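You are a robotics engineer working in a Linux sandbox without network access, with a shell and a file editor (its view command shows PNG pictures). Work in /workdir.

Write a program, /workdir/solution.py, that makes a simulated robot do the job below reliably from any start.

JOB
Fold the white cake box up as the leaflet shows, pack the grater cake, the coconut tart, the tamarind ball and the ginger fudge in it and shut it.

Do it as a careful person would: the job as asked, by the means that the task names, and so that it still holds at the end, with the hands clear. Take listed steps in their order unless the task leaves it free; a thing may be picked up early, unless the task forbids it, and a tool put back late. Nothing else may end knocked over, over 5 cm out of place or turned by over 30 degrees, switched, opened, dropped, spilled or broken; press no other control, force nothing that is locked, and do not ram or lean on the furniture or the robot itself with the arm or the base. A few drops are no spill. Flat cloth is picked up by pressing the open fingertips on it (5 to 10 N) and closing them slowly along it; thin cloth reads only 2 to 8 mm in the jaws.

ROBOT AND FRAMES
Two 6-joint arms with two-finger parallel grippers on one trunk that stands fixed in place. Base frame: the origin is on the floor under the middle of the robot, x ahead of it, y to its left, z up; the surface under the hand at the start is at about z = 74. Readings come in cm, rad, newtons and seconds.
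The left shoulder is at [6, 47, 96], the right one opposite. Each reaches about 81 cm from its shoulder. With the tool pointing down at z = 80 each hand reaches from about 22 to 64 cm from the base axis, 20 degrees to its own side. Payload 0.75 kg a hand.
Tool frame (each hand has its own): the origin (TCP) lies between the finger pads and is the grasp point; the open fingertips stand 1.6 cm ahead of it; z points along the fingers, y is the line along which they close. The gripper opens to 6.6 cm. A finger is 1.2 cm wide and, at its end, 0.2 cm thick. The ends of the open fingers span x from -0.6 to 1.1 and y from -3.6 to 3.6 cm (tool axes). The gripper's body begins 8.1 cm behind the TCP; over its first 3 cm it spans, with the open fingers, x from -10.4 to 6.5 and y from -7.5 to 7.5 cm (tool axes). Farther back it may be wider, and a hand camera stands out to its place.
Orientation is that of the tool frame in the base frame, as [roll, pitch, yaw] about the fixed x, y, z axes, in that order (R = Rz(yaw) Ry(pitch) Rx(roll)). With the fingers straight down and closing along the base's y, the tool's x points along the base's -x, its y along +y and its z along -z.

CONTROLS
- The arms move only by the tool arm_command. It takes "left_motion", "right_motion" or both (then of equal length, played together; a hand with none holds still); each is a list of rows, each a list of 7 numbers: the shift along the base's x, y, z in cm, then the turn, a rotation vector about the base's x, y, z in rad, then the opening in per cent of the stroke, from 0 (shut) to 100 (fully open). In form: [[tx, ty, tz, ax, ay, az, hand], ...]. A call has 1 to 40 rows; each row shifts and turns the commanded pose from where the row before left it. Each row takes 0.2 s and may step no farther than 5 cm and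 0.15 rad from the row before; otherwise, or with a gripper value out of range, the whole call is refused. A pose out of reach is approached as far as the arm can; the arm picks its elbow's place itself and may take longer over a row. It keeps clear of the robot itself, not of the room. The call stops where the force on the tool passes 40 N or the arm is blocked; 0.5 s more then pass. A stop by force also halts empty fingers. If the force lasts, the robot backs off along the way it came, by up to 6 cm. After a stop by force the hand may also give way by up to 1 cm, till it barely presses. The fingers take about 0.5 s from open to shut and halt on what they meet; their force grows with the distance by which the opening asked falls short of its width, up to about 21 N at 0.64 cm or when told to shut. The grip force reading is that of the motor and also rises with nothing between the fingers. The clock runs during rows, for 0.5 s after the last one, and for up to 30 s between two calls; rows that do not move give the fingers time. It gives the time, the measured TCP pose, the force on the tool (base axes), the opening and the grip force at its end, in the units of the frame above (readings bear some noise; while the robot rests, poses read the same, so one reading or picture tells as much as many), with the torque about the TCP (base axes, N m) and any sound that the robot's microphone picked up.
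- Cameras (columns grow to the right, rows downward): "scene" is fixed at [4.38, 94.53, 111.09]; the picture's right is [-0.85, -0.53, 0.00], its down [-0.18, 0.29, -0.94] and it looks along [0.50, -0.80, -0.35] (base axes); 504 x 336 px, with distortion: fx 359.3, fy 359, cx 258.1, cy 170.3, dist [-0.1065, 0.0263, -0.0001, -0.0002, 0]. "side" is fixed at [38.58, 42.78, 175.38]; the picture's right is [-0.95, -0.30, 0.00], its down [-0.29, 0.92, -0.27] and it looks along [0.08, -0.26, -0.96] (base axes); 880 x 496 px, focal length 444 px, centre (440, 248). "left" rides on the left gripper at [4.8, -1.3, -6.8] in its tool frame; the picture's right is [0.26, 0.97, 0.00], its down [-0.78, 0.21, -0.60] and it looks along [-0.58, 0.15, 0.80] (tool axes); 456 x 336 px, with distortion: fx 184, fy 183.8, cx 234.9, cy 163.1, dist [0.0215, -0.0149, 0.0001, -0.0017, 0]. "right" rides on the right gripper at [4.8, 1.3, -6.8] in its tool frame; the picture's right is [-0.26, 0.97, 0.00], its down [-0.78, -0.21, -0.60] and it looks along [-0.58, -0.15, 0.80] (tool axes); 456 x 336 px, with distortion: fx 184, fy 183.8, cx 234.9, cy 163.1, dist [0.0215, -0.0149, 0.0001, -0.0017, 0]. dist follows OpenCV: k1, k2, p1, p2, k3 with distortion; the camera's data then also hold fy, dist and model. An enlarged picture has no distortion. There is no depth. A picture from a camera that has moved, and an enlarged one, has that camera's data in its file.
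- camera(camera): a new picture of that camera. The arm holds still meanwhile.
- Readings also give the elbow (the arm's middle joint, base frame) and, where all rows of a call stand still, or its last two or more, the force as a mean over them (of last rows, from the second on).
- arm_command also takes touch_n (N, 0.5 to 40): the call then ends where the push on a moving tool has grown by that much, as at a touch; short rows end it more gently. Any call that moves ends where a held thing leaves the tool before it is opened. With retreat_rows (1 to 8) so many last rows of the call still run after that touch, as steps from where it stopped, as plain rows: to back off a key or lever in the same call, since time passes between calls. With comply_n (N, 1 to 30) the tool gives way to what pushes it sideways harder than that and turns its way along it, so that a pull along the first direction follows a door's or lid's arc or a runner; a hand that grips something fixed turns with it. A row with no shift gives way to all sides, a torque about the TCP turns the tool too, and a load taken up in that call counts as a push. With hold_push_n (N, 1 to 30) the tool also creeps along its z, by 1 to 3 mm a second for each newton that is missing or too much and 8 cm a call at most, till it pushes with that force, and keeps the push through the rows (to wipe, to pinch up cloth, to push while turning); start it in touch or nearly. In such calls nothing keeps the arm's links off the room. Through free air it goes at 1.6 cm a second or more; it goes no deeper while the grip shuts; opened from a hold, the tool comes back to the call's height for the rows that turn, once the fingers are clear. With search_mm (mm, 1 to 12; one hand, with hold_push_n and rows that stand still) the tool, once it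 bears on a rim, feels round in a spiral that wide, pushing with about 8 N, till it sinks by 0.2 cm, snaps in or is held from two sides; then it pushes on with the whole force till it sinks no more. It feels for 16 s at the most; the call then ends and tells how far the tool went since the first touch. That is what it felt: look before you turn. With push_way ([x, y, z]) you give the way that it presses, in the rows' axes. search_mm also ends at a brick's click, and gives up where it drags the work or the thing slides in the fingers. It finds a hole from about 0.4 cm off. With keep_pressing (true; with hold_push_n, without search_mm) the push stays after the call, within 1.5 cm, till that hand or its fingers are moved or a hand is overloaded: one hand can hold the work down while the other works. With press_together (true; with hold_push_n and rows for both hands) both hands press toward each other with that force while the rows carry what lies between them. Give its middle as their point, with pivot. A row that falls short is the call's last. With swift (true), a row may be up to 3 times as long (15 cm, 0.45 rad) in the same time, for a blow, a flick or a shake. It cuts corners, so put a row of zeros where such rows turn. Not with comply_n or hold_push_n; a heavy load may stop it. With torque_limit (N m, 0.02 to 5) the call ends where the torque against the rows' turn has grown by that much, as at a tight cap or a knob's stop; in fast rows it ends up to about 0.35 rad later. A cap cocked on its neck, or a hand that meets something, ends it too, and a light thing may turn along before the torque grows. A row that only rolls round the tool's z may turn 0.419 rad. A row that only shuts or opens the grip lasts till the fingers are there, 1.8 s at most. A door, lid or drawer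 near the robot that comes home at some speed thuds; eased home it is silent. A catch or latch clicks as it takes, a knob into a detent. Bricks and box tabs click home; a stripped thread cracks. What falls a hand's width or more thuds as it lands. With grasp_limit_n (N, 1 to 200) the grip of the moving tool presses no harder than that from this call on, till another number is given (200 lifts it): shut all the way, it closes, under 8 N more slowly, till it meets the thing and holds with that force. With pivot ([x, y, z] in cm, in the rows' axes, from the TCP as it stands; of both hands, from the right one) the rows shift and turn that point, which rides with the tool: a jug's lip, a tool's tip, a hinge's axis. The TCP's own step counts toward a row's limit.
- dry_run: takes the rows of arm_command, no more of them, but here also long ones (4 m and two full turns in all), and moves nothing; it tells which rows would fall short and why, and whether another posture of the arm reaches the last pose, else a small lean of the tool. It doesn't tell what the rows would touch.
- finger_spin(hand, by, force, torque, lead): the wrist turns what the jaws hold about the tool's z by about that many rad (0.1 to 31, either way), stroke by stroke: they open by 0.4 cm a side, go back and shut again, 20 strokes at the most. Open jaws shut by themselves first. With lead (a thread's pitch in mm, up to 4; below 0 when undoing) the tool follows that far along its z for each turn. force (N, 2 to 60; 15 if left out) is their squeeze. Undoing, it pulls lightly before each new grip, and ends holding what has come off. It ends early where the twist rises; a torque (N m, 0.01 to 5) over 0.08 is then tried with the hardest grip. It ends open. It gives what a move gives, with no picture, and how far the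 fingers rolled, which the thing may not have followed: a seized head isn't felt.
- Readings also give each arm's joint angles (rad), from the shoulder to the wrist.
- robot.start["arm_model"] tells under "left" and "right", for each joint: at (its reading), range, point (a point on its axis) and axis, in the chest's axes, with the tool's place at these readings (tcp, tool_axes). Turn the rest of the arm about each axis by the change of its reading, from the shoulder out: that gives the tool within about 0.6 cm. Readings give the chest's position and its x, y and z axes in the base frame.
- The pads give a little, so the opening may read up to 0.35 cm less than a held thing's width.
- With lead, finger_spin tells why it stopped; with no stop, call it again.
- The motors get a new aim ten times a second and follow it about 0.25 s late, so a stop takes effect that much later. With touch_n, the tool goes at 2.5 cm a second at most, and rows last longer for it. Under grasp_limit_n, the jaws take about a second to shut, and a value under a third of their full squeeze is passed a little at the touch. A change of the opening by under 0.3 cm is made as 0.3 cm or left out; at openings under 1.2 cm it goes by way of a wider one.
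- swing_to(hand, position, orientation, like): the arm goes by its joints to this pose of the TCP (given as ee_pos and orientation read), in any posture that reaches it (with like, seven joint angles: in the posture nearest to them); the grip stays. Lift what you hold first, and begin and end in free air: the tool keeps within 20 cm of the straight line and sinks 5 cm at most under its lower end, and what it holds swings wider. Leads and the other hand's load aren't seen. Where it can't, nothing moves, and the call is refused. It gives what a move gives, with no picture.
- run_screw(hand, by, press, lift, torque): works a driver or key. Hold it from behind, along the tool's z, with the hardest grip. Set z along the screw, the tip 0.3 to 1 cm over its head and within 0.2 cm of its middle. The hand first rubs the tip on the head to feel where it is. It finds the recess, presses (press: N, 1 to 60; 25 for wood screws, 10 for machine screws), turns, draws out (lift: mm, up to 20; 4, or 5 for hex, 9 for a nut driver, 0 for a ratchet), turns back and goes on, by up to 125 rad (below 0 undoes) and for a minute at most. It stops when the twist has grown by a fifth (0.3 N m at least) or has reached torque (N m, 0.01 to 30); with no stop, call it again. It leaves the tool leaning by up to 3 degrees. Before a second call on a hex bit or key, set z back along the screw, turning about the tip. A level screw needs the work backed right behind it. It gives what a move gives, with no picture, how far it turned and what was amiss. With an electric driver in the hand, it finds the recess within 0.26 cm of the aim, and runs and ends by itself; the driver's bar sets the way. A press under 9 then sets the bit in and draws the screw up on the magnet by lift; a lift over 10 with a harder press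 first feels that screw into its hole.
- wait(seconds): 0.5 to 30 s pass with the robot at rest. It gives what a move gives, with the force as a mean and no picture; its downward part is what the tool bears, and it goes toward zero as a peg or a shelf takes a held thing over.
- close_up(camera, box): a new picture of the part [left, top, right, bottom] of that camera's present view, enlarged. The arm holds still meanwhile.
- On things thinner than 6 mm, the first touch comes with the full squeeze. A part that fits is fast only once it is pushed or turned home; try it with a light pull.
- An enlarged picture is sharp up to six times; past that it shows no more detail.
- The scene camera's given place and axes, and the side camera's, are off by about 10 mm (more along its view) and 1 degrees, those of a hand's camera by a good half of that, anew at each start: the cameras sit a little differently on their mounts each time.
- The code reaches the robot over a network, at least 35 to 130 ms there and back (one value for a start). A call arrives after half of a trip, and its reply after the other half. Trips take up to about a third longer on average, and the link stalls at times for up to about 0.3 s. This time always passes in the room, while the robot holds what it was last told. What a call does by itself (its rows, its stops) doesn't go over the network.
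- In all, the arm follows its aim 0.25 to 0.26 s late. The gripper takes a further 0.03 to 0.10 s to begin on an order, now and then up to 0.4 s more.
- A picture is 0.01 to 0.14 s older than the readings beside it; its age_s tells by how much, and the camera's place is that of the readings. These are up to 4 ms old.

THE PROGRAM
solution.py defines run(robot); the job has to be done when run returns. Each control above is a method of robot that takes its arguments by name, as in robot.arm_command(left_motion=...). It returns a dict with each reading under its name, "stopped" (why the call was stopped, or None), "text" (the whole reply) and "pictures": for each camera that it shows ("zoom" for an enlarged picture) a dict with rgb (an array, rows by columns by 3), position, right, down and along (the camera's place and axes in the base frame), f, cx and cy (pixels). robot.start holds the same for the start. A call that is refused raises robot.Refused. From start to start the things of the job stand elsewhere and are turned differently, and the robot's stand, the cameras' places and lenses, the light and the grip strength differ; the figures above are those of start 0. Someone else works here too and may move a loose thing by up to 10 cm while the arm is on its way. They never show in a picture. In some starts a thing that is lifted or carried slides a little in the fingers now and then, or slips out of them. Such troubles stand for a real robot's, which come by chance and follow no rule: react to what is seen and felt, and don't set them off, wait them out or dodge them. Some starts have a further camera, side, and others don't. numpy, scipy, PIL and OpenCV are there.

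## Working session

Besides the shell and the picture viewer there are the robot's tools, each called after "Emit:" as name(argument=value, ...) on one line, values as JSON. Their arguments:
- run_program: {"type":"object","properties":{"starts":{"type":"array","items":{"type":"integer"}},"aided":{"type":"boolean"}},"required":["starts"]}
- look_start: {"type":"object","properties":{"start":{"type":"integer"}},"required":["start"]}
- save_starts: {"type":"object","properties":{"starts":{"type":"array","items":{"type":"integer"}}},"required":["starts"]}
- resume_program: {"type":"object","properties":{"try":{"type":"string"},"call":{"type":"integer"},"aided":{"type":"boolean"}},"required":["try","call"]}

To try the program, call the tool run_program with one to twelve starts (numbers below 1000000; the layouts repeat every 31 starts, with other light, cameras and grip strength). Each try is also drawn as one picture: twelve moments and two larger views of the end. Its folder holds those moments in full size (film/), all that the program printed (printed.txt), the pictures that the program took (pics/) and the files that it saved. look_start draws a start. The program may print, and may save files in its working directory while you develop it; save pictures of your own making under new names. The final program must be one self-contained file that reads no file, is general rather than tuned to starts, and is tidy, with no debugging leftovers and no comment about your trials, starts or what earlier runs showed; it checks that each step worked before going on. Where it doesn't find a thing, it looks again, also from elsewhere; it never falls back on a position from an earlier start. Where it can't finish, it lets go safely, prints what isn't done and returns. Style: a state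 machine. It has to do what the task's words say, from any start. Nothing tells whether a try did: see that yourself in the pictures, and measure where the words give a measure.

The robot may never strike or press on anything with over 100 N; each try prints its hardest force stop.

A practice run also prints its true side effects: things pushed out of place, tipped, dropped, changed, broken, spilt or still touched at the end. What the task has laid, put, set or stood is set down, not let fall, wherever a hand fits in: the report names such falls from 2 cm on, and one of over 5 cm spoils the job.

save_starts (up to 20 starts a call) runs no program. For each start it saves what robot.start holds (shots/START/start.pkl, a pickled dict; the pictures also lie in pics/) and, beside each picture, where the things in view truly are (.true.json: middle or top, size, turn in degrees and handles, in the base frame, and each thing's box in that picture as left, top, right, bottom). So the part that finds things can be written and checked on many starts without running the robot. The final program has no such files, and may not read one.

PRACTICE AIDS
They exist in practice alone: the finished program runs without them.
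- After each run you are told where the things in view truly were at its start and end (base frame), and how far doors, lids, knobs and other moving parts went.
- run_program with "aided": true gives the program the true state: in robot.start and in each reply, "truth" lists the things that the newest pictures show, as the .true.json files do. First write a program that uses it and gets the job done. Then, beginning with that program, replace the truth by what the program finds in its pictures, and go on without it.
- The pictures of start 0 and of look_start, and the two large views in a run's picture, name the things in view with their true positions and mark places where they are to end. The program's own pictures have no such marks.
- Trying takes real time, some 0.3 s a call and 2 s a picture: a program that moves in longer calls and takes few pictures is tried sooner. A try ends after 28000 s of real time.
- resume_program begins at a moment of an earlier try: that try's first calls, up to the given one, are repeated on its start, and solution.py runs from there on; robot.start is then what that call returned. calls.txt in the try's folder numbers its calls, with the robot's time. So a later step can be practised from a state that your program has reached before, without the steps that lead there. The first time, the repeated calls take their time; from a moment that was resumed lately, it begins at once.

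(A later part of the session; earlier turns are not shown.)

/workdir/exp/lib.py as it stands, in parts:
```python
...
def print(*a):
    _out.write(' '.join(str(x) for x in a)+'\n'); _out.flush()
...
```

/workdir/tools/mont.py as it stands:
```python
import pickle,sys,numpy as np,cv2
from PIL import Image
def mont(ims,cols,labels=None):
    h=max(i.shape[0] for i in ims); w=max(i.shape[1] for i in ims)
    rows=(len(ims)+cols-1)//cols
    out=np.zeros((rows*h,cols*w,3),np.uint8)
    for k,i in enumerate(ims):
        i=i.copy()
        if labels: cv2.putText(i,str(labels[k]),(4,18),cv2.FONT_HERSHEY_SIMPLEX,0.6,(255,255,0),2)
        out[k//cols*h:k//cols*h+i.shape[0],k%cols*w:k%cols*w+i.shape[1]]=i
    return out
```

```bash
cd /workdir; ls; cat exp/lib.py; cat exp/arm.py; cat exp/e13.py; cat mk.sh; ls view runs
```

```text
exp
mk.sh
pics
runs
shots
solution.py
start0
tools
view
import numpy as np, pickle, os, time
from scipy.spatial.transform import Rotation as Rot
np.set_printoptions(precision=2,suppress=True,linewidth=200)
_out=open('out.txt','w')
def print(*a):
    _out.write(' '.join(str(x) for x in a)+'\n'); _out.flush()
def Rz(a): return Rot.from_euler('z',a,degrees=True).as_matrix()
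def Rx(a): return Rot.from_euler('x',a,degrees=True).as_matrix()
def Ry(a): return Rot.from_euler('y',a,degrees=True).as_matrix()
DOWN=np.diag([-1.,1,-1])
def proj(c,P):
    q=np.asarray(P,float)-c['position']; z=q@c['along']; x=q@c['right']/z; y=q@c['down']/z
    if 'dist' in c:
        k1,k2,p1,p2,k3=c['dist']; r=x*x+y*y; g=1+k1*r+k2*r*r+k3*r**3
        x,y=x*g+2*p1*x*y+p2*(r+2*x*x), y*g+p1*(r+2*y*y)+2*p2*x*y
    return np.stack([c['f']*x+c['cx'],c.get('fy',c['f'])*y+c['cy']],-1)
class Bot:
    def __init__(s,robot,state=None):
        s.robot=robot; s.r=robot.start; s.cams=dict(robot.start.get('pictures',{})); s.log=[]
        s.cmd={h:s.pose(h) for h in('left','right')}; s.grip={h:min(100,s.r[h+'_width']/6.6*100) for h in s.cmd}
        s.verbose=False; s.T={}; s.note(robot.start); s.n=0
    def note(s,r):
        for t in r.get('truth',[]): s.T[t['name'].replace('white cake box','box').replace('box ','')]=t
        s.seen=[t['name'].replace('white cake box','box').replace('box ','') for t in r.get('truth',[])]
        s.log.append({k:v for k,v in r.items() if k!='pictures'})
        for c,p in r.get('pictures',{}).items():
            if c!='zoom': s.cams[c]=p
    def pose(s,h): return np.array(s.r[h+'_ee_pos'],float),Rot.from_euler('xyz',s.r[h+'_orientation']).as_matrix()
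    def rows(s,h,way,step=2.0,rstep=0.12):
        p,R=s.cmd[h]; g=s.grip[h]; out=[]
        for w in way:
            q=p if w[0] is None else np.array(w[0],float); Q=R if w[1] is None else w[1]; G=g if len(w)<3 or w[2] is None else w[2]
            rv=Rot.from_matrix(Q@R.T).as_rotvec(); n=int(max(1,np.ceil(np.linalg.norm(q-p)/step),np.ceil(np.linalg.norm(rv)/rstep),w[3] if len(w)>3 else 1))
            for k in range(n): out.append([*((q-p)/n),*(rv/n),g+(G-g)*(k+1)/n])
            p,R,g=q,Q,G
        return out,(p,R),g
    def go(s,left=None,right=None,step=2.0,rstep=0.12,tag='',**kw):
        M={}
        for h,w in(('left',left),('right',right)):
            if w: M[h],s.cmd[h],s.grip[h]=s.rows(h,w,step,rstep)
        n=max(len(m) for m in M.values())
        for h,m in M.items(): m+= [[0]*6+[s.grip[h]]]*(n-len(m))
        for k in range(0,n,40):
            r=s.robot.arm_command(**{h+'_motion':[[float(x) for x in row] for row in m[k:k+40]] for h,m in M.items()},**kw); s.n+=1
            s.r=r; s.note(r)
            if r['stopped']: break
        for h in M:
            p,R=s.pose(h)
            if s.verbose or r['stopped']: print(s.n,tag,h,'t',r['time_s'],'p',p,'err',p-s.cmd[h][0],'rerr',np.degrees(Rot.from_matrix(R@s.cmd[h][1].T).as_rotvec()),'F',r[h+'_ft_force'],'w',r[h+'_width'],r[h+'_grasp_force'],r['stopped'] or '')
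            short=[l for l in r['text'].split('\n') if l.startswith(h+' hand out of reach')]
            if short: print(s.n,short[0])
            if r['stopped'] or short: s.cmd[h]=(p,R)
        return r
    def zoom(s,cam,P,rad):
        if cam not in s.cams: s.snap(cam)
        c=s.cams[cam]; u=proj(c,P); d=(np.array(P)-c['position'])@c['along']; k=rad*c['f']/d; H,W=c['rgb'].shape[:2]
        b=[u[0]-k*W/H,u[1]-k,u[0]+k*W/H,u[1]+k]
        b=[int(np.clip(b[0],0,W-9)),int(np.clip(b[1],0,H-9)),int(np.clip(b[2],8,W)),int(np.clip(b[3],8,H))]
        r=s.robot.close_up(camera=cam,box=b); s.n+=1; s.note(r); return r['pictures']['zoom']
    def snap(s,cam):
        r=s.robot.camera(camera=cam); s.n+=1; s.note(r); return r['pictures'][cam]
    def angles(s): return {n:s.T[n]['now'] for n in s.seen if 'now' in s.T[n] and abs(s.T[n]['now'])>0.4}
    def box(s):
        b=s.T['box']; return np.array([*b['centre'][:2],74.0]),Rz(b['yaw'])
    def save(s): pickle.dump(s.log,open('log.pkl','wb'))
    def dry(s,h,way):
        rows,_,_=s.rows(h,way,step=99,rstep=99)
        return s.robot.dry_run(**{h+'_motion':[[float(x) for x in r] for r in rows]})
    def goto(s,h,p,R,g=None,tol=0.12,n=3,**kw):
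        """free-space move, then trim the command until the reading is there"""
        p=np.array(p,float); s.go(**{h:[(p,R,g)]},**kw)
        for _ in range(n):
            q,Q=s.pose(h); e=p-q; a=Rot.from_matrix(R@Q.T).as_rotvec()
            if np.linalg.norm(e)<tol and np.linalg.norm(a)<0.012: break
            s.go(**{h:[(s.cmd[h][0]+e,Rot.from_rotvec(a).as_matrix()@s.cmd[h][1])]})
        return s.cmd[h][0]-p
    def shift(s,h,d,rv=None,piv=None,g=None,n=1,**kw):
        p,R=s.cmd[h]; way=[]
        for k in range(1,n+1):
            Q=Rot.from_rotvec(np.zeros(3) if rv is None else np.array(rv)*k/n).as_matrix(); c=p if piv is None else p+piv
            way.append((c+Q@(p-c)+np.array(d)*k/n,Q@R,g))
        return s.go(**{h:way},**kw)
    def press(s,h,F,step=0.25):
        for _ in range(16):
            f=s.r[h+'_ft_force'][2]
            if f>F-1.5: break
            s.shift(h,[0,0,-np.clip((F-f)/30,0.1,0.5)])
def tool(direction,tilt,roll=0):
    return Rz(direction)@Ry(-tilt)@Rz(roll)@DOWN
def rotv(v,deg): return Rot.from_rotvec(np.array(v,float)*np.radians(deg)).as_matrix()
def unit(v): v=np.array(v,float); return v/np.linalg.norm(v)
def frame(z,y):
    z=unit(z); y=unit(np.array(y,float)-z*(z@y)); return np.array([np.cross(y,z),y,z]).T
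class Ex:
    def __init__(s,robot,h='left'):
        s.b=Bot(robot); s.h=h; s.b.snap('side'); s.o,s.B=s.b.box(); s.robot=robot
    def W(s,*x): return s.o+s.B@np.array(x,float)
    def rep(s,t='',pic=None,h=None):
        b=s.b; h=h or s.h; b.zoom('side',s.W(0,5,2),24); A=b.angles(); p,R=b.pose(h); s.o,s.B=b.box(); T=b.T['box']
        print(b.n,t,'t',b.r['time_s'],'w',b.r[h+'_width'],'p',(s.B.T@(p-s.o)).round(1),'F',b.r[h+'_ft_force'],T['centre'],T['yaw'],T['tilt'],{k.replace('left ','L').replace('right ','R'):round(v) for k,v in A.items() if abs(v)>2.5})
        if pic: b.zoom('scene',s.W(0,0,4),pic)
    def turn(s,P,a,deg,d=(0,0,0),g=None,**kw):
        """turn the hand about the line through P along a (world), with a further shift d"""
        b=s.b; return b.shift(s.h,d,np.array(a)*np.radians(deg),np.array(P)-b.pose(s.h)[0],g=g,n=int(abs(deg)/5)+1,**kw)
    def grip(s,g,n=2): s.b.shift(s.h,[0,0,0],g=g,n=n)
    def back(s,d): s.b.shift(s.h,-d*s.b.cmd[s.h][1][:,2],n=int(abs(d)/2)+1)
    def drag(s,X,Y,d,F=10):
        b=s.b; W=s.W
        b.go(left=[(W(X,Y,7),DOWN,0)],step=3); b.go(left=[(W(X,Y,2),DOWN,0)]); b.press('left',F)
        b.shift('left',[*d,0],n=int(np.linalg.norm(d)/1)+1); b.shift('left',[0,0,6]); s.rep('drag',h='left')
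    def place(s,c,yaw,tol=.6):
        A=Rz(yaw); pts=[(0,-16.5),(0,31.8)]
        for k in range(6):
            err=[(np.r_[c,74]+A@[*p,0]-s.W(*p,0))[:2] for p in pts]
            w=[np.linalg.norm(err[0])/tol,abs(err[1]@A[:2,0])/3]; i=int(np.argmax(w))
            if w[i]<1: break
            b=s.b; X,Y=pts[i]; d=err[i]
            b.go(left=[(s.W(X,Y,7),DOWN,0)],step=3); b.go(left=[(s.W(X,Y,2),DOWN,0)]); b.press('left',10)
            goal=b.pose('left')[0][:2]+d
            for j in range(3):
                d=goal-b.pose('left')[0][:2]
                if np.linalg.norm(d)>.3: b.shift('left',[*d,0],n=int(np.linalg.norm(d)/1.5)+1)
            b.shift('left',[*(b.pose('left')[0]-b.cmd['left'][0])[:2]*.7,0]); b.shift('left',[0,0,6]); s.rep('drag',h='left')
class Kin:
    """closed form inverse kinematics from arm_model"""
    def __init__(s,model,chest):
        k=[0,1,3,4,5,6]
        s.at=np.array(model['at'])[k]; s.lo,s.hi=np.array(model['range'])[k].T
        s.ax=np.array([unit(a) for a in np.array(model['axis'])[k]])
        pt=np.array(model['point'])[k]+chest; s.S,E,Wc=pt[1],pt[2],pt[4]
        u,_,v=np.linalg.svd(np.array(model['tool_axes']).T); s.R0=u@v
        s.off=s.R0.T@(np.array(model['tcp'])+chest-Wc)
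        s.l1,s.l2=np.linalg.norm(E-s.S),np.linalg.norm(Wc-E); s.ref=s.place(Wc)
        s.F=frame(s.ax[3],s.ax[4])
    def place(s,Wc):
        d=Wc-s.S; n=np.linalg.norm(d)
        a=np.arccos(np.clip((s.l1**2+n*n-s.l2**2)/(2*s.l1*n),-1,1)); g=np.arccos(np.clip((s.l1**2+s.l2**2-n*n)/(2*s.l1*s.l2),-1,1))
        return np.array([np.arctan2(d[1],d[0])*s.ax[0,2],-np.arcsin(d[2]/n)-a,-g])
    def ik(s,p,R,near):
        Wc=p-R@s.off; d=s.place(Wc)-s.ref
        A=np.eye(3)
        for i in range(3): A=A@Rot.from_rotvec(s.ax[i]*d[i]).as_matrix()
        M=s.F.T@A.T@R@s.R0.T@Rot.from_rotvec(s.ax[4]*s.at[4]).as_matrix()@s.F
        a,b,c=np.arctan2(M[1,2],M[0,2]),np.arccos(np.clip(M[2,2],-1,1)),np.arctan2(M[2,1],-M[2,0])
        best=None
        for w in ((a,b,c),(a+np.pi,-b,c+np.pi)):
            q=np.r_[s.at[:3]+d,s.at[3]+w[0],w[1],s.at[5]+w[2]]
            for i in (3,5): q[i]+=2*np.pi*np.round((near[i]-q[i])/(2*np.pi))
            if best is None or np.abs(q-near).sum()<np.abs(best-near).sum(): best=q
        return best,s.l1+s.l2-np.linalg.norm(Wc-s.S)
    def track(s,q,p,R,way):
        """follow straight moves; gives the end joints and the least margin (rad)"""
        worst=9.
        for w in way:
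            P,Q=w[0],w[1]; rv=Rot.from_matrix(Q@R.T).as_rotvec(); n=int(max(np.linalg.norm(P-p)/3,np.linalg.norm(rv)/.15))+1
            for k in range(1,n+1):
                q,slack=s.ik(p+(P-p)*k/n,Rot.from_rotvec(rv*k/n).as_matrix()@R,q)
                worst=min(worst,(q-s.lo).min(),(s.hi-q).min(),slack/3,abs(q[4])+.05)
            p,R=P,Q
        return q,worst
FLIP=np.diag([-1.,-1,1])
def joints(b,h): return np.array(b.r[h+'_joint angles'])[[0,1,3,4,5,6]]
def run(robot):
    e=Ex(robot,'right'); b=e.b; h='right'; W=e.W; edge=23
    e.place(np.array([edge-3.5,12])+[13.55,15.15],-20); yaw=b.T['box']['yaw']
    b.go(left=[(W(0,1,8),e.B@Rz(-90)@DOWN,100)]); b.go(left=[(W(0,1,2),None)])
    b.go(left=[(None,None,None,5)],hold_push_n=12,keep_pressing=True); e.rep('hold',h='left')
    R=tool(120,55,-90); lo=np.array([0,1.65,1.6])*[1,-np.sign(R[2,1]),1]; c=W(-7.55,-18.87,0)
    tip=lambda:(e.B.T@(b.pose(h)[0]+b.pose(h)[1]@lo-e.o)).round(2)
    P=np.array([edge-2.3,c[1]-3,74])
    b.go(right=[(P+[6,0,10]-R@lo,R,50)],step=3); b.goto(h,P+[0,0,1.5]-R@lo,R); e.rep(tip())
    b.shift(h,[0,0,-2.8],n=3); e.rep(tip())
    b.shift(h,[0,4.5,0],n=5); e.rep(tip()); b.snap('right')
    b.shift(h,[0,0.5,3],n=4); e.rep(tip()); b.snap('right')
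    def at(X,a,r,tilt):
        R=tool(yaw+90,tilt,-90); return (W(*(np.array([X,-8.65,.15])+Rx(-a)@[0,-r,0]))-R@lo,R)
    b.go(right=[at(-1,12,8.3,55)],step=.7,rstep=.06); e.rep(tip())
    for a,t in((25,52),(40,45),(55,40),(70,38)):
        b.go(right=[at(-1,a,8,t)],step=.7); e.rep(tip(),12 if a>50 else None)
    b.go(right=[at(-1,40,8.3,45),at(-1,20,9,50),at(-1,20,13,50)],step=1); e.rep('off',12)
    b.save()
#!/bin/bash
cat exp/lib.py exp/arm.py "$@" > solution.py
runs:
003_start3
004_start14
005_start3
006_start0
007_start0
008_start0
009_start0
010_start0
011_start0
012_start0
013_start0
014_start0
015_start0
016_start0
017_start0
018_start0
019_start0
020_start0
021_start0
022_start0
023_start0

view:
a.png
b.png
m_left.png
m_right.png
m_scene.png
m_side.png
```

View /workdir/start0/pics/000_scene.png

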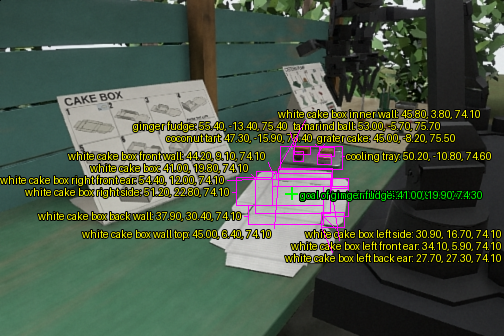

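View /workdir/start0/pics/000_side.png

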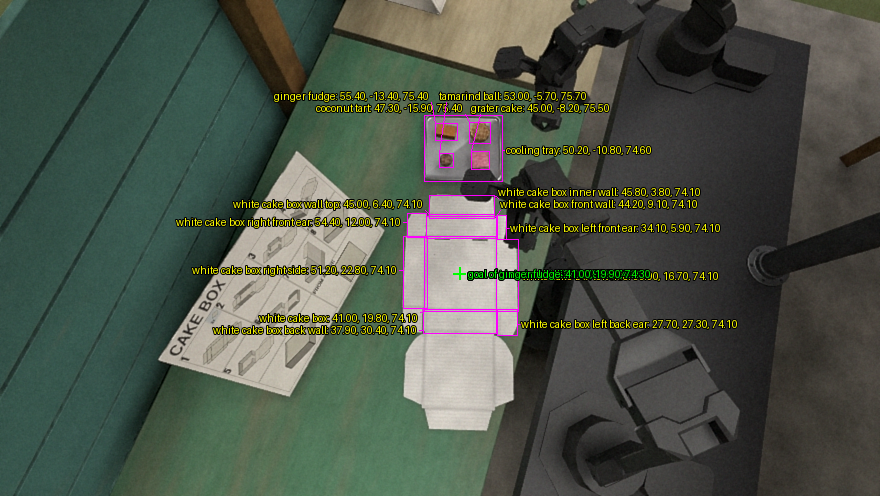

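```bash
cd /workdir; cat tools/show.py tools/out.sh; cat runs/023_start0/out.txt; ls runs/023_start0 runs/023_start0/pics | head -80; ls pics | head; cat runs/023_start0/calls.txt | tail -50
```

```text
import sys,os,glob; sys.path.insert(0,'/workdir/tools')
from mont import *
# usage: show.py run cols gain scale [ids...]
run=sorted(glob.glob('/workdir/runs/%s*'%sys.argv[1]))[-1] if sys.argv[1]!='last' else sorted(glob.glob('/workdir/runs/*'))[-1]
cols=int(sys.argv[2]); gain=float(sys.argv[3]); W=int(sys.argv[4]); ids=sys.argv[5:]
fs=[f for f in sorted(glob.glob(run+'/pics/*.png')) if not os.path.basename(f).startswith('000')]
if ids:
    sel=[]
    for i in ids:
        if '-' in i and i[0].isdigit():
            a,b=map(int,i.split('-')); sel+=[f for f in fs if a<=int(os.path.basename(f).split('_')[0])<=b]
        elif i.isdigit(): sel+=[f for f in fs if int(os.path.basename(f).split('_')[0])==int(i)]
        else: sel+=[f for f in fs if i in os.path.basename(f)]
    fs=sel
ims=[]
for f in fs:
    im=np.array(Image.open(f).convert('RGB')); k=min(W/im.shape[1],W*0.667/im.shape[0]); im=cv2.resize(im,None,fx=k,fy=k,interpolation=cv2.INTER_AREA if k<1 else cv2.INTER_CUBIC)
    ims.append((255*(im/255.)**(1/gain)).astype('u1'))
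Image.fromarray(mont(ims,cols,[os.path.basename(f)[:-4] for f in fs])).save('/workdir/view/a.png'); print(run,len(fs))
#!/bin/bash
cat $(ls -d /workdir/runs/* | tail -${1:-1} | head -1)/out.txt
13 drag t 13.2 w 0.0 p [ -0.7 -15.8   6. ] F [-1.2, 2.6, -6.8] [27.9, 28.2, 74.2] -2.0 0 {}
26 drag t 28.4 w 0.0 p [-0.8 31.3  6.1] F [-3.2, -0.2, -5.8] [35.0, 26.3, 74.2] -16.0 0 {}
39 drag t 42.0 w 0.0 p [ -0.8 -16.    5.8] F [-1.0, 2.8, -6.0] [32.5, 27.5, 74.2] -19.0 0 {}
43 hold t 48.6 w 6.39 p [-0.   0.8  1.9] F [-2.3, 1.3, 24.4] [32.7, 27.4, 74.1] -19.0 0 {}
49 [ -5.49 -21.29   1.29] t 55.4 w 3.3 p [ -5.2 -21.5   3.6] F [-1.1, -3.1, 1.8] [32.7, 27.4, 74.1] -19.0 0 {}
51 [ -5.52 -21.06  -0.4 ] t 56.6 w 3.3 p [ -5.2 -21.3   1.9] F [-3.7, -9.5, 7.5] [32.7, 27.4, 74.1] -19.0 0 {}
52  right t 58.2 p [21.21 11.41 75.92] err [ 0.28 -2.27  0.98] rerr [ 0.46  1.12 -0.97] F [3.7, 5.3, 2.3] w 3.33 0.2 stopped in row 5 (right hand): the force on the tool passed its limit at 40 N (the readings are from after the stop); the commanded pose is now the measured one
53 [ -5.96 -18.61  -0.35] t 58.2 w 3.33 p [ -5.  -19.6   1.9] F [3.7, 5.3, 2.3] [32.9, 27.9, 74.1] -21.0 0 {}
56 [ -5.26 -19.45   0.78] t 59.7 w 3.33 p [ -5.  -19.6   3. ] F [5.4, 10.2, -9.1] [32.9, 27.9, 74.1] -21.0 0 {'front wall': 5}
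59 [ -0.83 -17.6    0.17] t 63.4 w 3.3 p [ -2.8 -18.7   2.5] F [1.3, 1.0, -6.3] [33.9, 28.6, 74.2] -17.0 0 {'front wall': 5}
61 [ -1.16 -16.69   1.91] t 65.3 w 3.33 p [ -1.6 -17.4   4.2] F [0.0, -2.1, -1.8] [34.2, 29.1, 74.2] -16.0 0 {'inner wall': 6, 'wall top': 7, 'front wall': 12}
62 right hand out of reach, approached as far as the arm can: row 1 (row 1: the arm can't take that pose from this posture; short by 0.5 cm and 0.017 rad)
63 [ -1.44 -17.16   2.04] t 66.3 w 3.37 p [ -1.5 -17.4   4.3] F [0.1, -3.2, -0.6] [34.3, 29.2, 74.2] -16.0 0 {'inner wall': 6, 'wall top': 7, 'front wall': 12}
64 right hand out of reach, approached as far as the arm can: row 1 (row 1: the arm can't take that pose from this posture; short by 0.5 cm and 0.017 rad)
65 [ -1.48 -17.17   2.17] t 67.3 w 3.33 p [ -1.5 -17.3   4.5] F [0.4, -1.9, -1.7] [34.3, 29.2, 74.2] -16.0 0 {'inner wall': 6, 'wall top': 7, 'front wall': 12}
67 right hand out of reach, approached as far as the arm can: row 1 (row 1: the arm can't take that pose from this posture; short by 0.6 cm and 0.017 rad)
68 [ -1.46 -17.04   2.3 ] t 68.3 w 3.33 p [ -1.5 -17.2   4.6] F [-0.1, -2.4, 0.0] [34.3, 29.2, 74.2] -16.0 0 {'inner wall': 6, 'wall top': 7, 'front wall': 13}
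70 right hand out of reach, approached as far as the arm can: row 1 (row 1: the arm can't take that pose from this posture; short by 0.8 cm and 0.017 rad)
71 off t 69.4 w 3.33 p [ -1.4 -17.1   4.8] F [-0.4, -1.2, 0.0] [34.3, 29.2, 74.2] -16.0 0 {'inner wall': 6, 'wall top': 7, 'front wall': 13}
runs/023_start0:
calls.txt
film
film.png
log.pkl
out.txt
pics
printed.txt
solution.py

runs/023_start0/pics:
000_left.json
000_left.png
000_right.json
000_right.png
000_scene.json
000_scene.png
000_side.json
000_side.png
001_side.json
001_side.png
015_zoom.json
015_zoom.png
031_zoom.json
031_zoom.png
046_zoom.json
046_zoom.png
051_zoom.json
051_zoom.png
058_zoom.json
058_zoom.png
061_zoom.json
061_zoom.png
063_zoom.json
063_zoom.png
064_right.json
064_right.png
066_zoom.json
066_zoom.png
067_right.json
067_right.png
070_zoom.json
070_zoom.png
072_zoom.json
072_zoom.png
074_zoom.json
074_zoom.png
076_zoom.json
076_zoom.png
077_zoom.json
077_zoom.png
079_zoom.json
079_zoom.png
080_zoom.json
080_zoom.png
083_zoom.json
083_zoom.png
084_zoom.json
084_zoom.png
23 26.5 s arm_command
24 27.3 s arm_command
25 28.4 s arm_command
26 28.5 s close_up
27 32.5 s arm_command
28 33.6 s arm_command
29 34.4 s arm_command
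30 35.2 s arm_command
31 35.9 s arm_command
32 36.7 s arm_command
33 37.5 s arm_command
34 38.2 s arm_command
35 39.4 s arm_command
36 40.1 s arm_command
37 40.9 s arm_command
38 42.0 s arm_command
39 42.1 s close_up
40 45.9 s arm_command
41 47.0 s arm_command
42 48.6 s arm_command
43 48.7 s close_up
44 51.3 s arm_command
45 53.1 s arm_command
46 53.9 s arm_command
47 54.6 s arm_command
48 55.4 s arm_command
49 55.5 s close_up
50 56.6 s arm_command
51 56.7 s close_up
52 58.2 s arm_command
53 58.3 s close_up
54 58.3 s camera
55 59.7 s arm_command
56 59.8 s close_up
57 59.9 s camera
58 63.4 s arm_command
59 63.5 s close_up
60 65.3 s arm_command
61 65.4 s close_up
62 66.3 s arm_command
63 66.3 s close_up
64 67.3 s arm_command
65 67.4 s close_up
66 67.4 s close_up
67 68.3 s arm_command
68 68.4 s close_up
69 68.4 s close_up
70 69.4 s arm_command
71 69.5 s close_up
72 69.5 s close_up
```

```bash
cd /workdir; cat shots/0/pics/000_side.true.json | python3 -c "
import json,sys
d=json.load(sys.stdin)
for t in (d if isinstance(d,list) else d.get('things',d)): print(t)
" | cut -c1-420; ls runs/003_start3/pics runs/004_start14/pics
```

```text
{'name': 'white cake box', 'centre': [41.0, 19.8, 74.1], 'size': [16.3, 17.3, 0.3], 'yaw': 17.0, 'tilt': 0, 'foot_top_z': [74.0, 74.3], 'box': [424, 236, 496, 311]}
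{'name': 'grater cake', 'centre': [45.0, -8.2, 75.5], 'size': [4.2, 4.2, 2.2], 'yaw': -69.0, 'tilt': 0, 'foot_top_z': [74.4, 76.6], 'box': [471, 151, 489, 169]}
{'name': 'white cake box inside', 'top': [41.0, 19.9, 74.3], 'size': [13.6, 13.6], 'yaw': 17.0}
{'name': 'coconut tart', 'centre': [47.3, -15.9, 75.4], 'size': [5.1, 5.1, 2.1], 'yaw': -73.0, 'tilt': 0, 'foot_top_z': [74.4, 76.5], 'box': [469, 122, 490, 143]}
{'name': 'tamarind ball', 'centre': [53.0, -5.7, 75.7], 'size': [3.3, 3.3, 2.6], 'yaw': -73.0, 'tilt': 0, 'foot_top_z': [74.4, 77.0], 'box': [439, 153, 453, 167]}
{'name': 'ginger fudge', 'centre': [55.4, -13.4, 75.4], 'size': [5.0, 3.0, 2.0], 'yaw': 7.0, 'tilt': 0, 'foot_top_z': [74.4, 76.4], 'box': [435, 123, 457, 140]}
{'name': 'white cake box left side', 'centre': [30.9, 16.7, 74.1], 'moves': 'turns', 'axis': [-0.29, 0.96, 0.0], 'pivot': [33.2, 17.4, 74.1], 'now': 0.0, 'shut_open': [90.0, 0.0], 'box': [496, 239, 518, 311]}
{'name': 'white cake box left front ear', 'centre': [34.1, 5.9, 74.1], 'handles': [[35.7, 4.0, 74.1]], 'moves': 'turns', 'axis': [-0.96, -0.29, 0.0], 'pivot': [33.2, 8.7, 74.1], 'now': -0.0, 'shut_open': [90.0, 0.0], 'box': [497, 215, 506, 239]}
{'name': 'white cake box front wall', 'centre': [44.2, 9.1, 74.1], 'moves': 'turns', 'axis': [-0.96, -0.29, 0.0], 'pivot': [43.5, 11.5, 74.1], 'now': -0.0, 'shut_open': [90.0, 0.0], 'box': [426, 216, 496, 238]}
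{'name': 'white cake box wall top', 'centre': [45.0, 6.4, 74.1], 'moves': 'turns', 'axis': [-0.96, -0.29, 0.0], 'pivot': [44.9, 6.8, 74.1], 'now': -0.0, 'shut_open': [90.0, 0.0], 'box': [429, 214, 494, 218]}
{'name': 'white cake box left back ear', 'centre': [27.7, 27.3, 74.1], 'handles': [[28.1, 29.6, 74.1]], 'moves': 'turns', 'axis': [0.96, 0.29, 0.0], 'pivot': [28.4, 24.7, 74.1], 'now': 0.0, 'shut_open': [90.0, 0.0], 'box': [497, 309, 517, 335]}
{'name': 'cooling tray', 'centre': [50.2, -10.8, 74.6], 'size': [18.0, 19.0, 1.2], 'yaw': -73.0, 'tilt': 0, 'foot_top_z': [74.0, 75.2], 'box': [424, 115, 502, 181]}
{'name': 'white cake box inner wall', 'centre': [45.8, 3.8, 74.1], 'handles': [[46.3, 2.2, 74.1]], 'moves': 'turns', 'axis': [-0.96, -0.29, 0.0], 'pivot': [45.1, 6.1, 74.1], 'now': 0.0, 'shut_open': [90.0, 0.0], 'box': [429, 195, 494, 216]}
{'name': 'white cake box back wall', 'centre': [37.9, 30.4, 74.1], 'moves': 'turns', 'axis': [0.96, 0.29, 0.0], 'pivot': [38.6, 28.0, 74.1], 'now': -0.0, 'shut_open': [90.0, 0.0], 'box': [423, 309, 496, 333]}
{'name': 'white cake box right side', 'centre': [51.2, 22.8, 74.1], 'moves': 'turns', 'axis': [0.29, -0.96, 0.0], 'pivot': [48.9, 22.1, 74.1], 'now': 0.0, 'shut_open': [90.0, 0.0], 'box': [403, 236, 427, 308]}
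{'name': 'white cake box right front ear', 'centre': [54.4, 12.0, 74.1], 'handles': [[54.7, 9.7, 74.1]], 'moves': 'turns', 'axis': [-0.96, -0.29, 0.0], 'pivot': [53.7, 14.8, 74.1], 'now': -0.0, 'shut_open': [90.0, 0.0], 'box': [407, 213, 426, 237]}
runs/003_start3/pics:
000_left.json
000_left.png
000_right.json
000_right.png
000_scene.json
000_scene.png
000_side.json
000_side.png
001_zoom.json
001_zoom.png
002_zoom.json
002_zoom.png
003_zoom.json
003_zoom.png
004_zoom.json
004_zoom.png
005_zoom.json
005_zoom.png
006_zoom.json
006_zoom.png
007_zoom.json
007_zoom.png
008_zoom.json
008_zoom.png
009_zoom.json
009_zoom.png
010_zoom.json
010_zoom.png
011_zoom.json
011_zoom.png

runs/004_start14/pics:
000_left.json
000_left.png
000_right.json
000_right.png
000_scene.json
000_scene.png
000_side.json
000_side.png
001_zoom.json
001_zoom.png
002_zoom.json
002_zoom.png
003_zoom.json
003_zoom.png
004_zoom.json
004_zoom.png
005_zoom.json
005_zoom.png
006_zoom.json
006_zoom.png
007_zoom.json
007_zoom.png
008_zoom.json
008_zoom.png
```

```bash
cd /workdir; python3 tools/show.py 003 3 1 520; cp view/a.png view/b.png;  python3 tools/show.py 023 3 1 500 64 67 79 84 83 61
```

```text
/workdir/runs/003_start3 11
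/workdir/runs/023_start0 6
```

View /workdir/view/b.png

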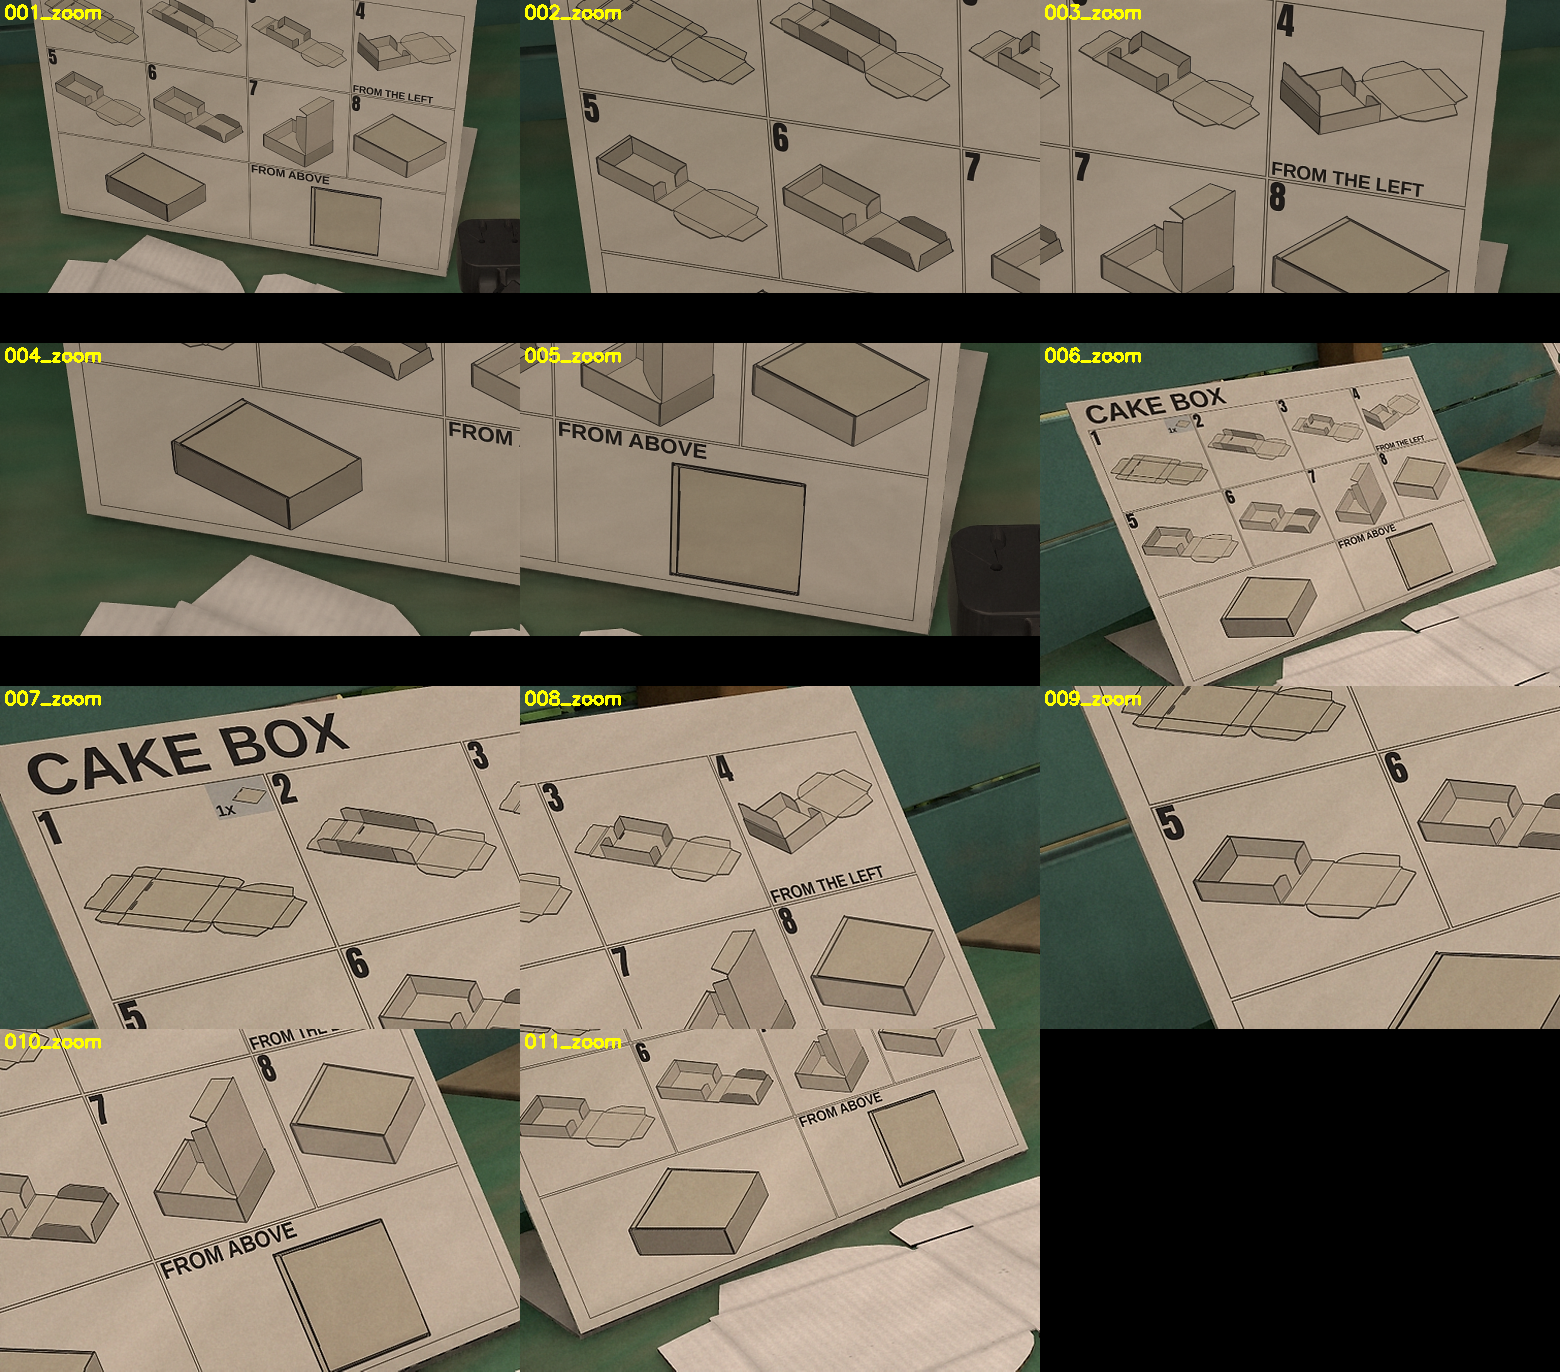

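View /workdir/view/a.png

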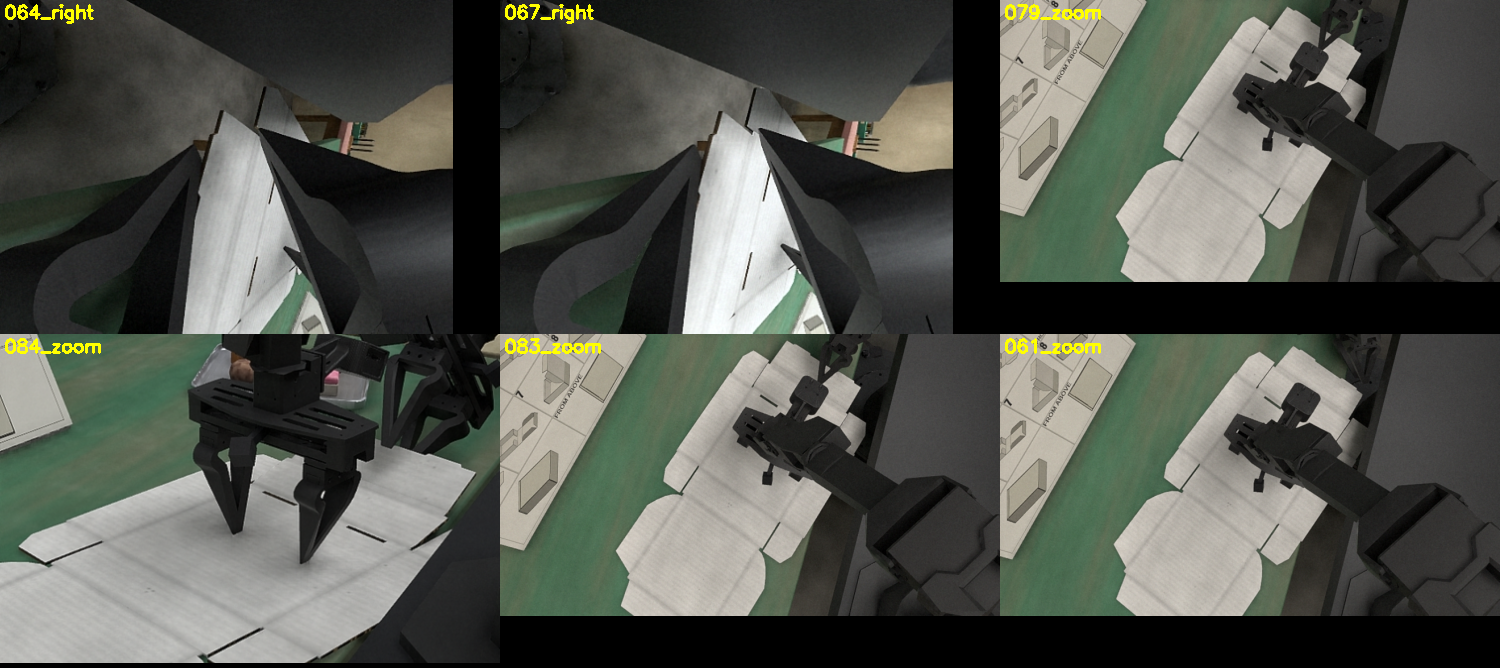

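```bash
cd /workdir; cat tools/topview.py; python3 - <<'E'
import json,pickle,numpy as np
for i in range(31):
    d=json.load(open(f'shots/{i}/pics/000_side.true.json')); d=d if isinstance(d,list) else d['things']
    T={t['name']:t for t in d}
    b=T.get('white cake box'); t=T.get('cooling tray')
    print(i,b and (b['centre'][:2],b['yaw']),t and (t['centre'][:2],t['yaw']),[n for n in T if 'box' not in n and n not in('cooling tray','grater cake','coconut tart','tamarind ball','ginger fudge')])
s=pickle.load(open('shots/0/start.pkl','rb')); print(s['arm_model']['left']['range'])
E
```

```text
import sys,pickle,json,numpy as np,cv2
from PIL import Image
sys.path.insert(0,'/workdir/tools')
def proj(c,P):
    q=np.asarray(P,float)-c['position']; z=q@c['along']; x=q@c['right']/z; y=q@c['down']/z
    if 'dist' in c and c['dist'] is not None:
        k1,k2,p1,p2,k3=c['dist']; r=x*x+y*y; g=1+k1*r+k2*r*r+k3*r**3
        x,y=x*g+2*p1*x*y+p2*(r+2*x*x), y*g+p1*(r+2*y*y)+2*p2*x*y
    u=np.stack([c['f']*x+c['cx'],c.get('fy',c['f'])*y+c['cy']],-1); u[z<1]=-99
    return u
def top(c,z=74,s=4,x0=0,x1=90,y0=-40,y1=85):
    X,Y=np.meshgrid(np.arange(x1,x0,-1/s),np.arange(y1,y0,-1/s),indexing='ij')
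    u=proj(c,np.stack([X,Y,0*X+z],-1)).astype('f4')
    im=cv2.remap(c['rgb'],u[...,0],u[...,1],cv2.INTER_LINEAR)
    for x in range(x0,x1,10): im[min(int((x1-x)*s),im.shape[0]-1),::3]=255,255,0
    for y in range(y0,y1,10): im[::3,min(int((y1-y)*s),im.shape[1]-1)]=255,255,0
    return im
if __name__=='__main__':
    from mont import mont
    ids=[int(a) for a in sys.argv[2:]]
    ims=[top(pickle.load(open(f'/workdir/shots/{i}/start.pkl','rb'))['pictures']['side'],s=3) for i in ids]
    ims=[(255*(im/255.)**(1/1.4)).astype('u1') for im in ims]
    Image.fromarray(mont(ims,int(sys.argv[1]),[str(i) for i in ids])).save('/workdir/view/a.png')
0 ([41.0, 19.8], 17.0) ([50.2, -10.8], -73.0) []
1 ([51.3, 27.0], 15.0) None []
2 ([37.5, 20.8], -33.0) None []
3 ([51.9, 30.7], -27.0) ([50.2, -4.5], -142.0) []
4 ([47.5, 29.6], -20.0) None []
5 ([53.5, 33.5], 160.0) None ['cracked valve', 'new valve', 'pump piston', 'pump head plate']
6 ([40.2, 28.1], 16.0) ([48.5, -10.0], 66.0) []
7 ([51.6, 25.9], 1.0) ([50.5, -6.3], -13.0) []
8 ([41.5, 30.6], 4.0) ([46.4, -2.8], -157.0) []
9 ([46.6, 28.3], -4.0) ([46.5, -4.2], -177.0) []
10 ([47.7, 29.3], 35.0) ([43.5, -4.4], -137.0) []
11 ([51.6, 41.8], 10.0) None []
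12 ([50.3, 23.8], -4.0) ([48.1, -7.6], -169.0) []
13 ([54.1, 34.4], 2.0) ([45.5, -1.5], -52.0) []
14 ([55.5, 33.6], 9.0) ([48.8, -11.5], -145.0) []
15 ([45.3, 21.4], -8.0) None ['cracked valve', 'new valve']
16 ([51.6, 31.9], -10.0) ([44.9, -3.3], 148.0) []
17 ([39.9, 36.6], -8.0) ([52.8, -0.5], 152.0) ['leaflet']
18 ([52.9, 35.3], -8.0) ([50.2, -2.9], -164.0) []
19 ([54.5, 26.5], -25.0) ([50.1, -7.6], 66.0) []
20 ([46.2, 29.8], -17.0) ([47.6, -10.9], -142.0) []
21 ([47.7, 34.2], -22.0) None []
22 ([51.6, 23.3], 17.0) None ['cracked valve', 'new valve']
23 ([39.2, 32.2], -6.0) ([41.2, -2.3], -178.0) []
24 ([40.3, 26.7], -22.0) ([52.4, -5.6], -49.0) []
25 ([36.8, 28.4], -19.0) ([45.5, -8.1], -49.0) []
26 ([37.9, 23.9], -13.0) ([51.5, -11.2], -170.0) []
27 ([47.6, 32.9], 6.0) None ['cracked valve', 'new valve', 'pump piston', 'pump head plate']
28 ([45.6, 29.1], -19.0) ([47.4, -6.3], -112.0) []
29 ([51.1, 35.1], -6.0) ([48.9, -10.6], 115.0) []
30 ([40.9, 25.5], -13.0) ([47.3, -10.7], 65.0) []
[[-3.05433, 3.05433], [-1.81514, 1.22173], [0.0, 0.0], [0.03491, 3.10669], [-3.05433, 3.05433], [-1.8326, 2.19911], [-3.05433, 3.05433]]
```

```bash
cd /workdir; python3 tools/topview.py 4 0 1 2 3 5 8 10 13 14 17 23 25
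```

```text
(no output)
```

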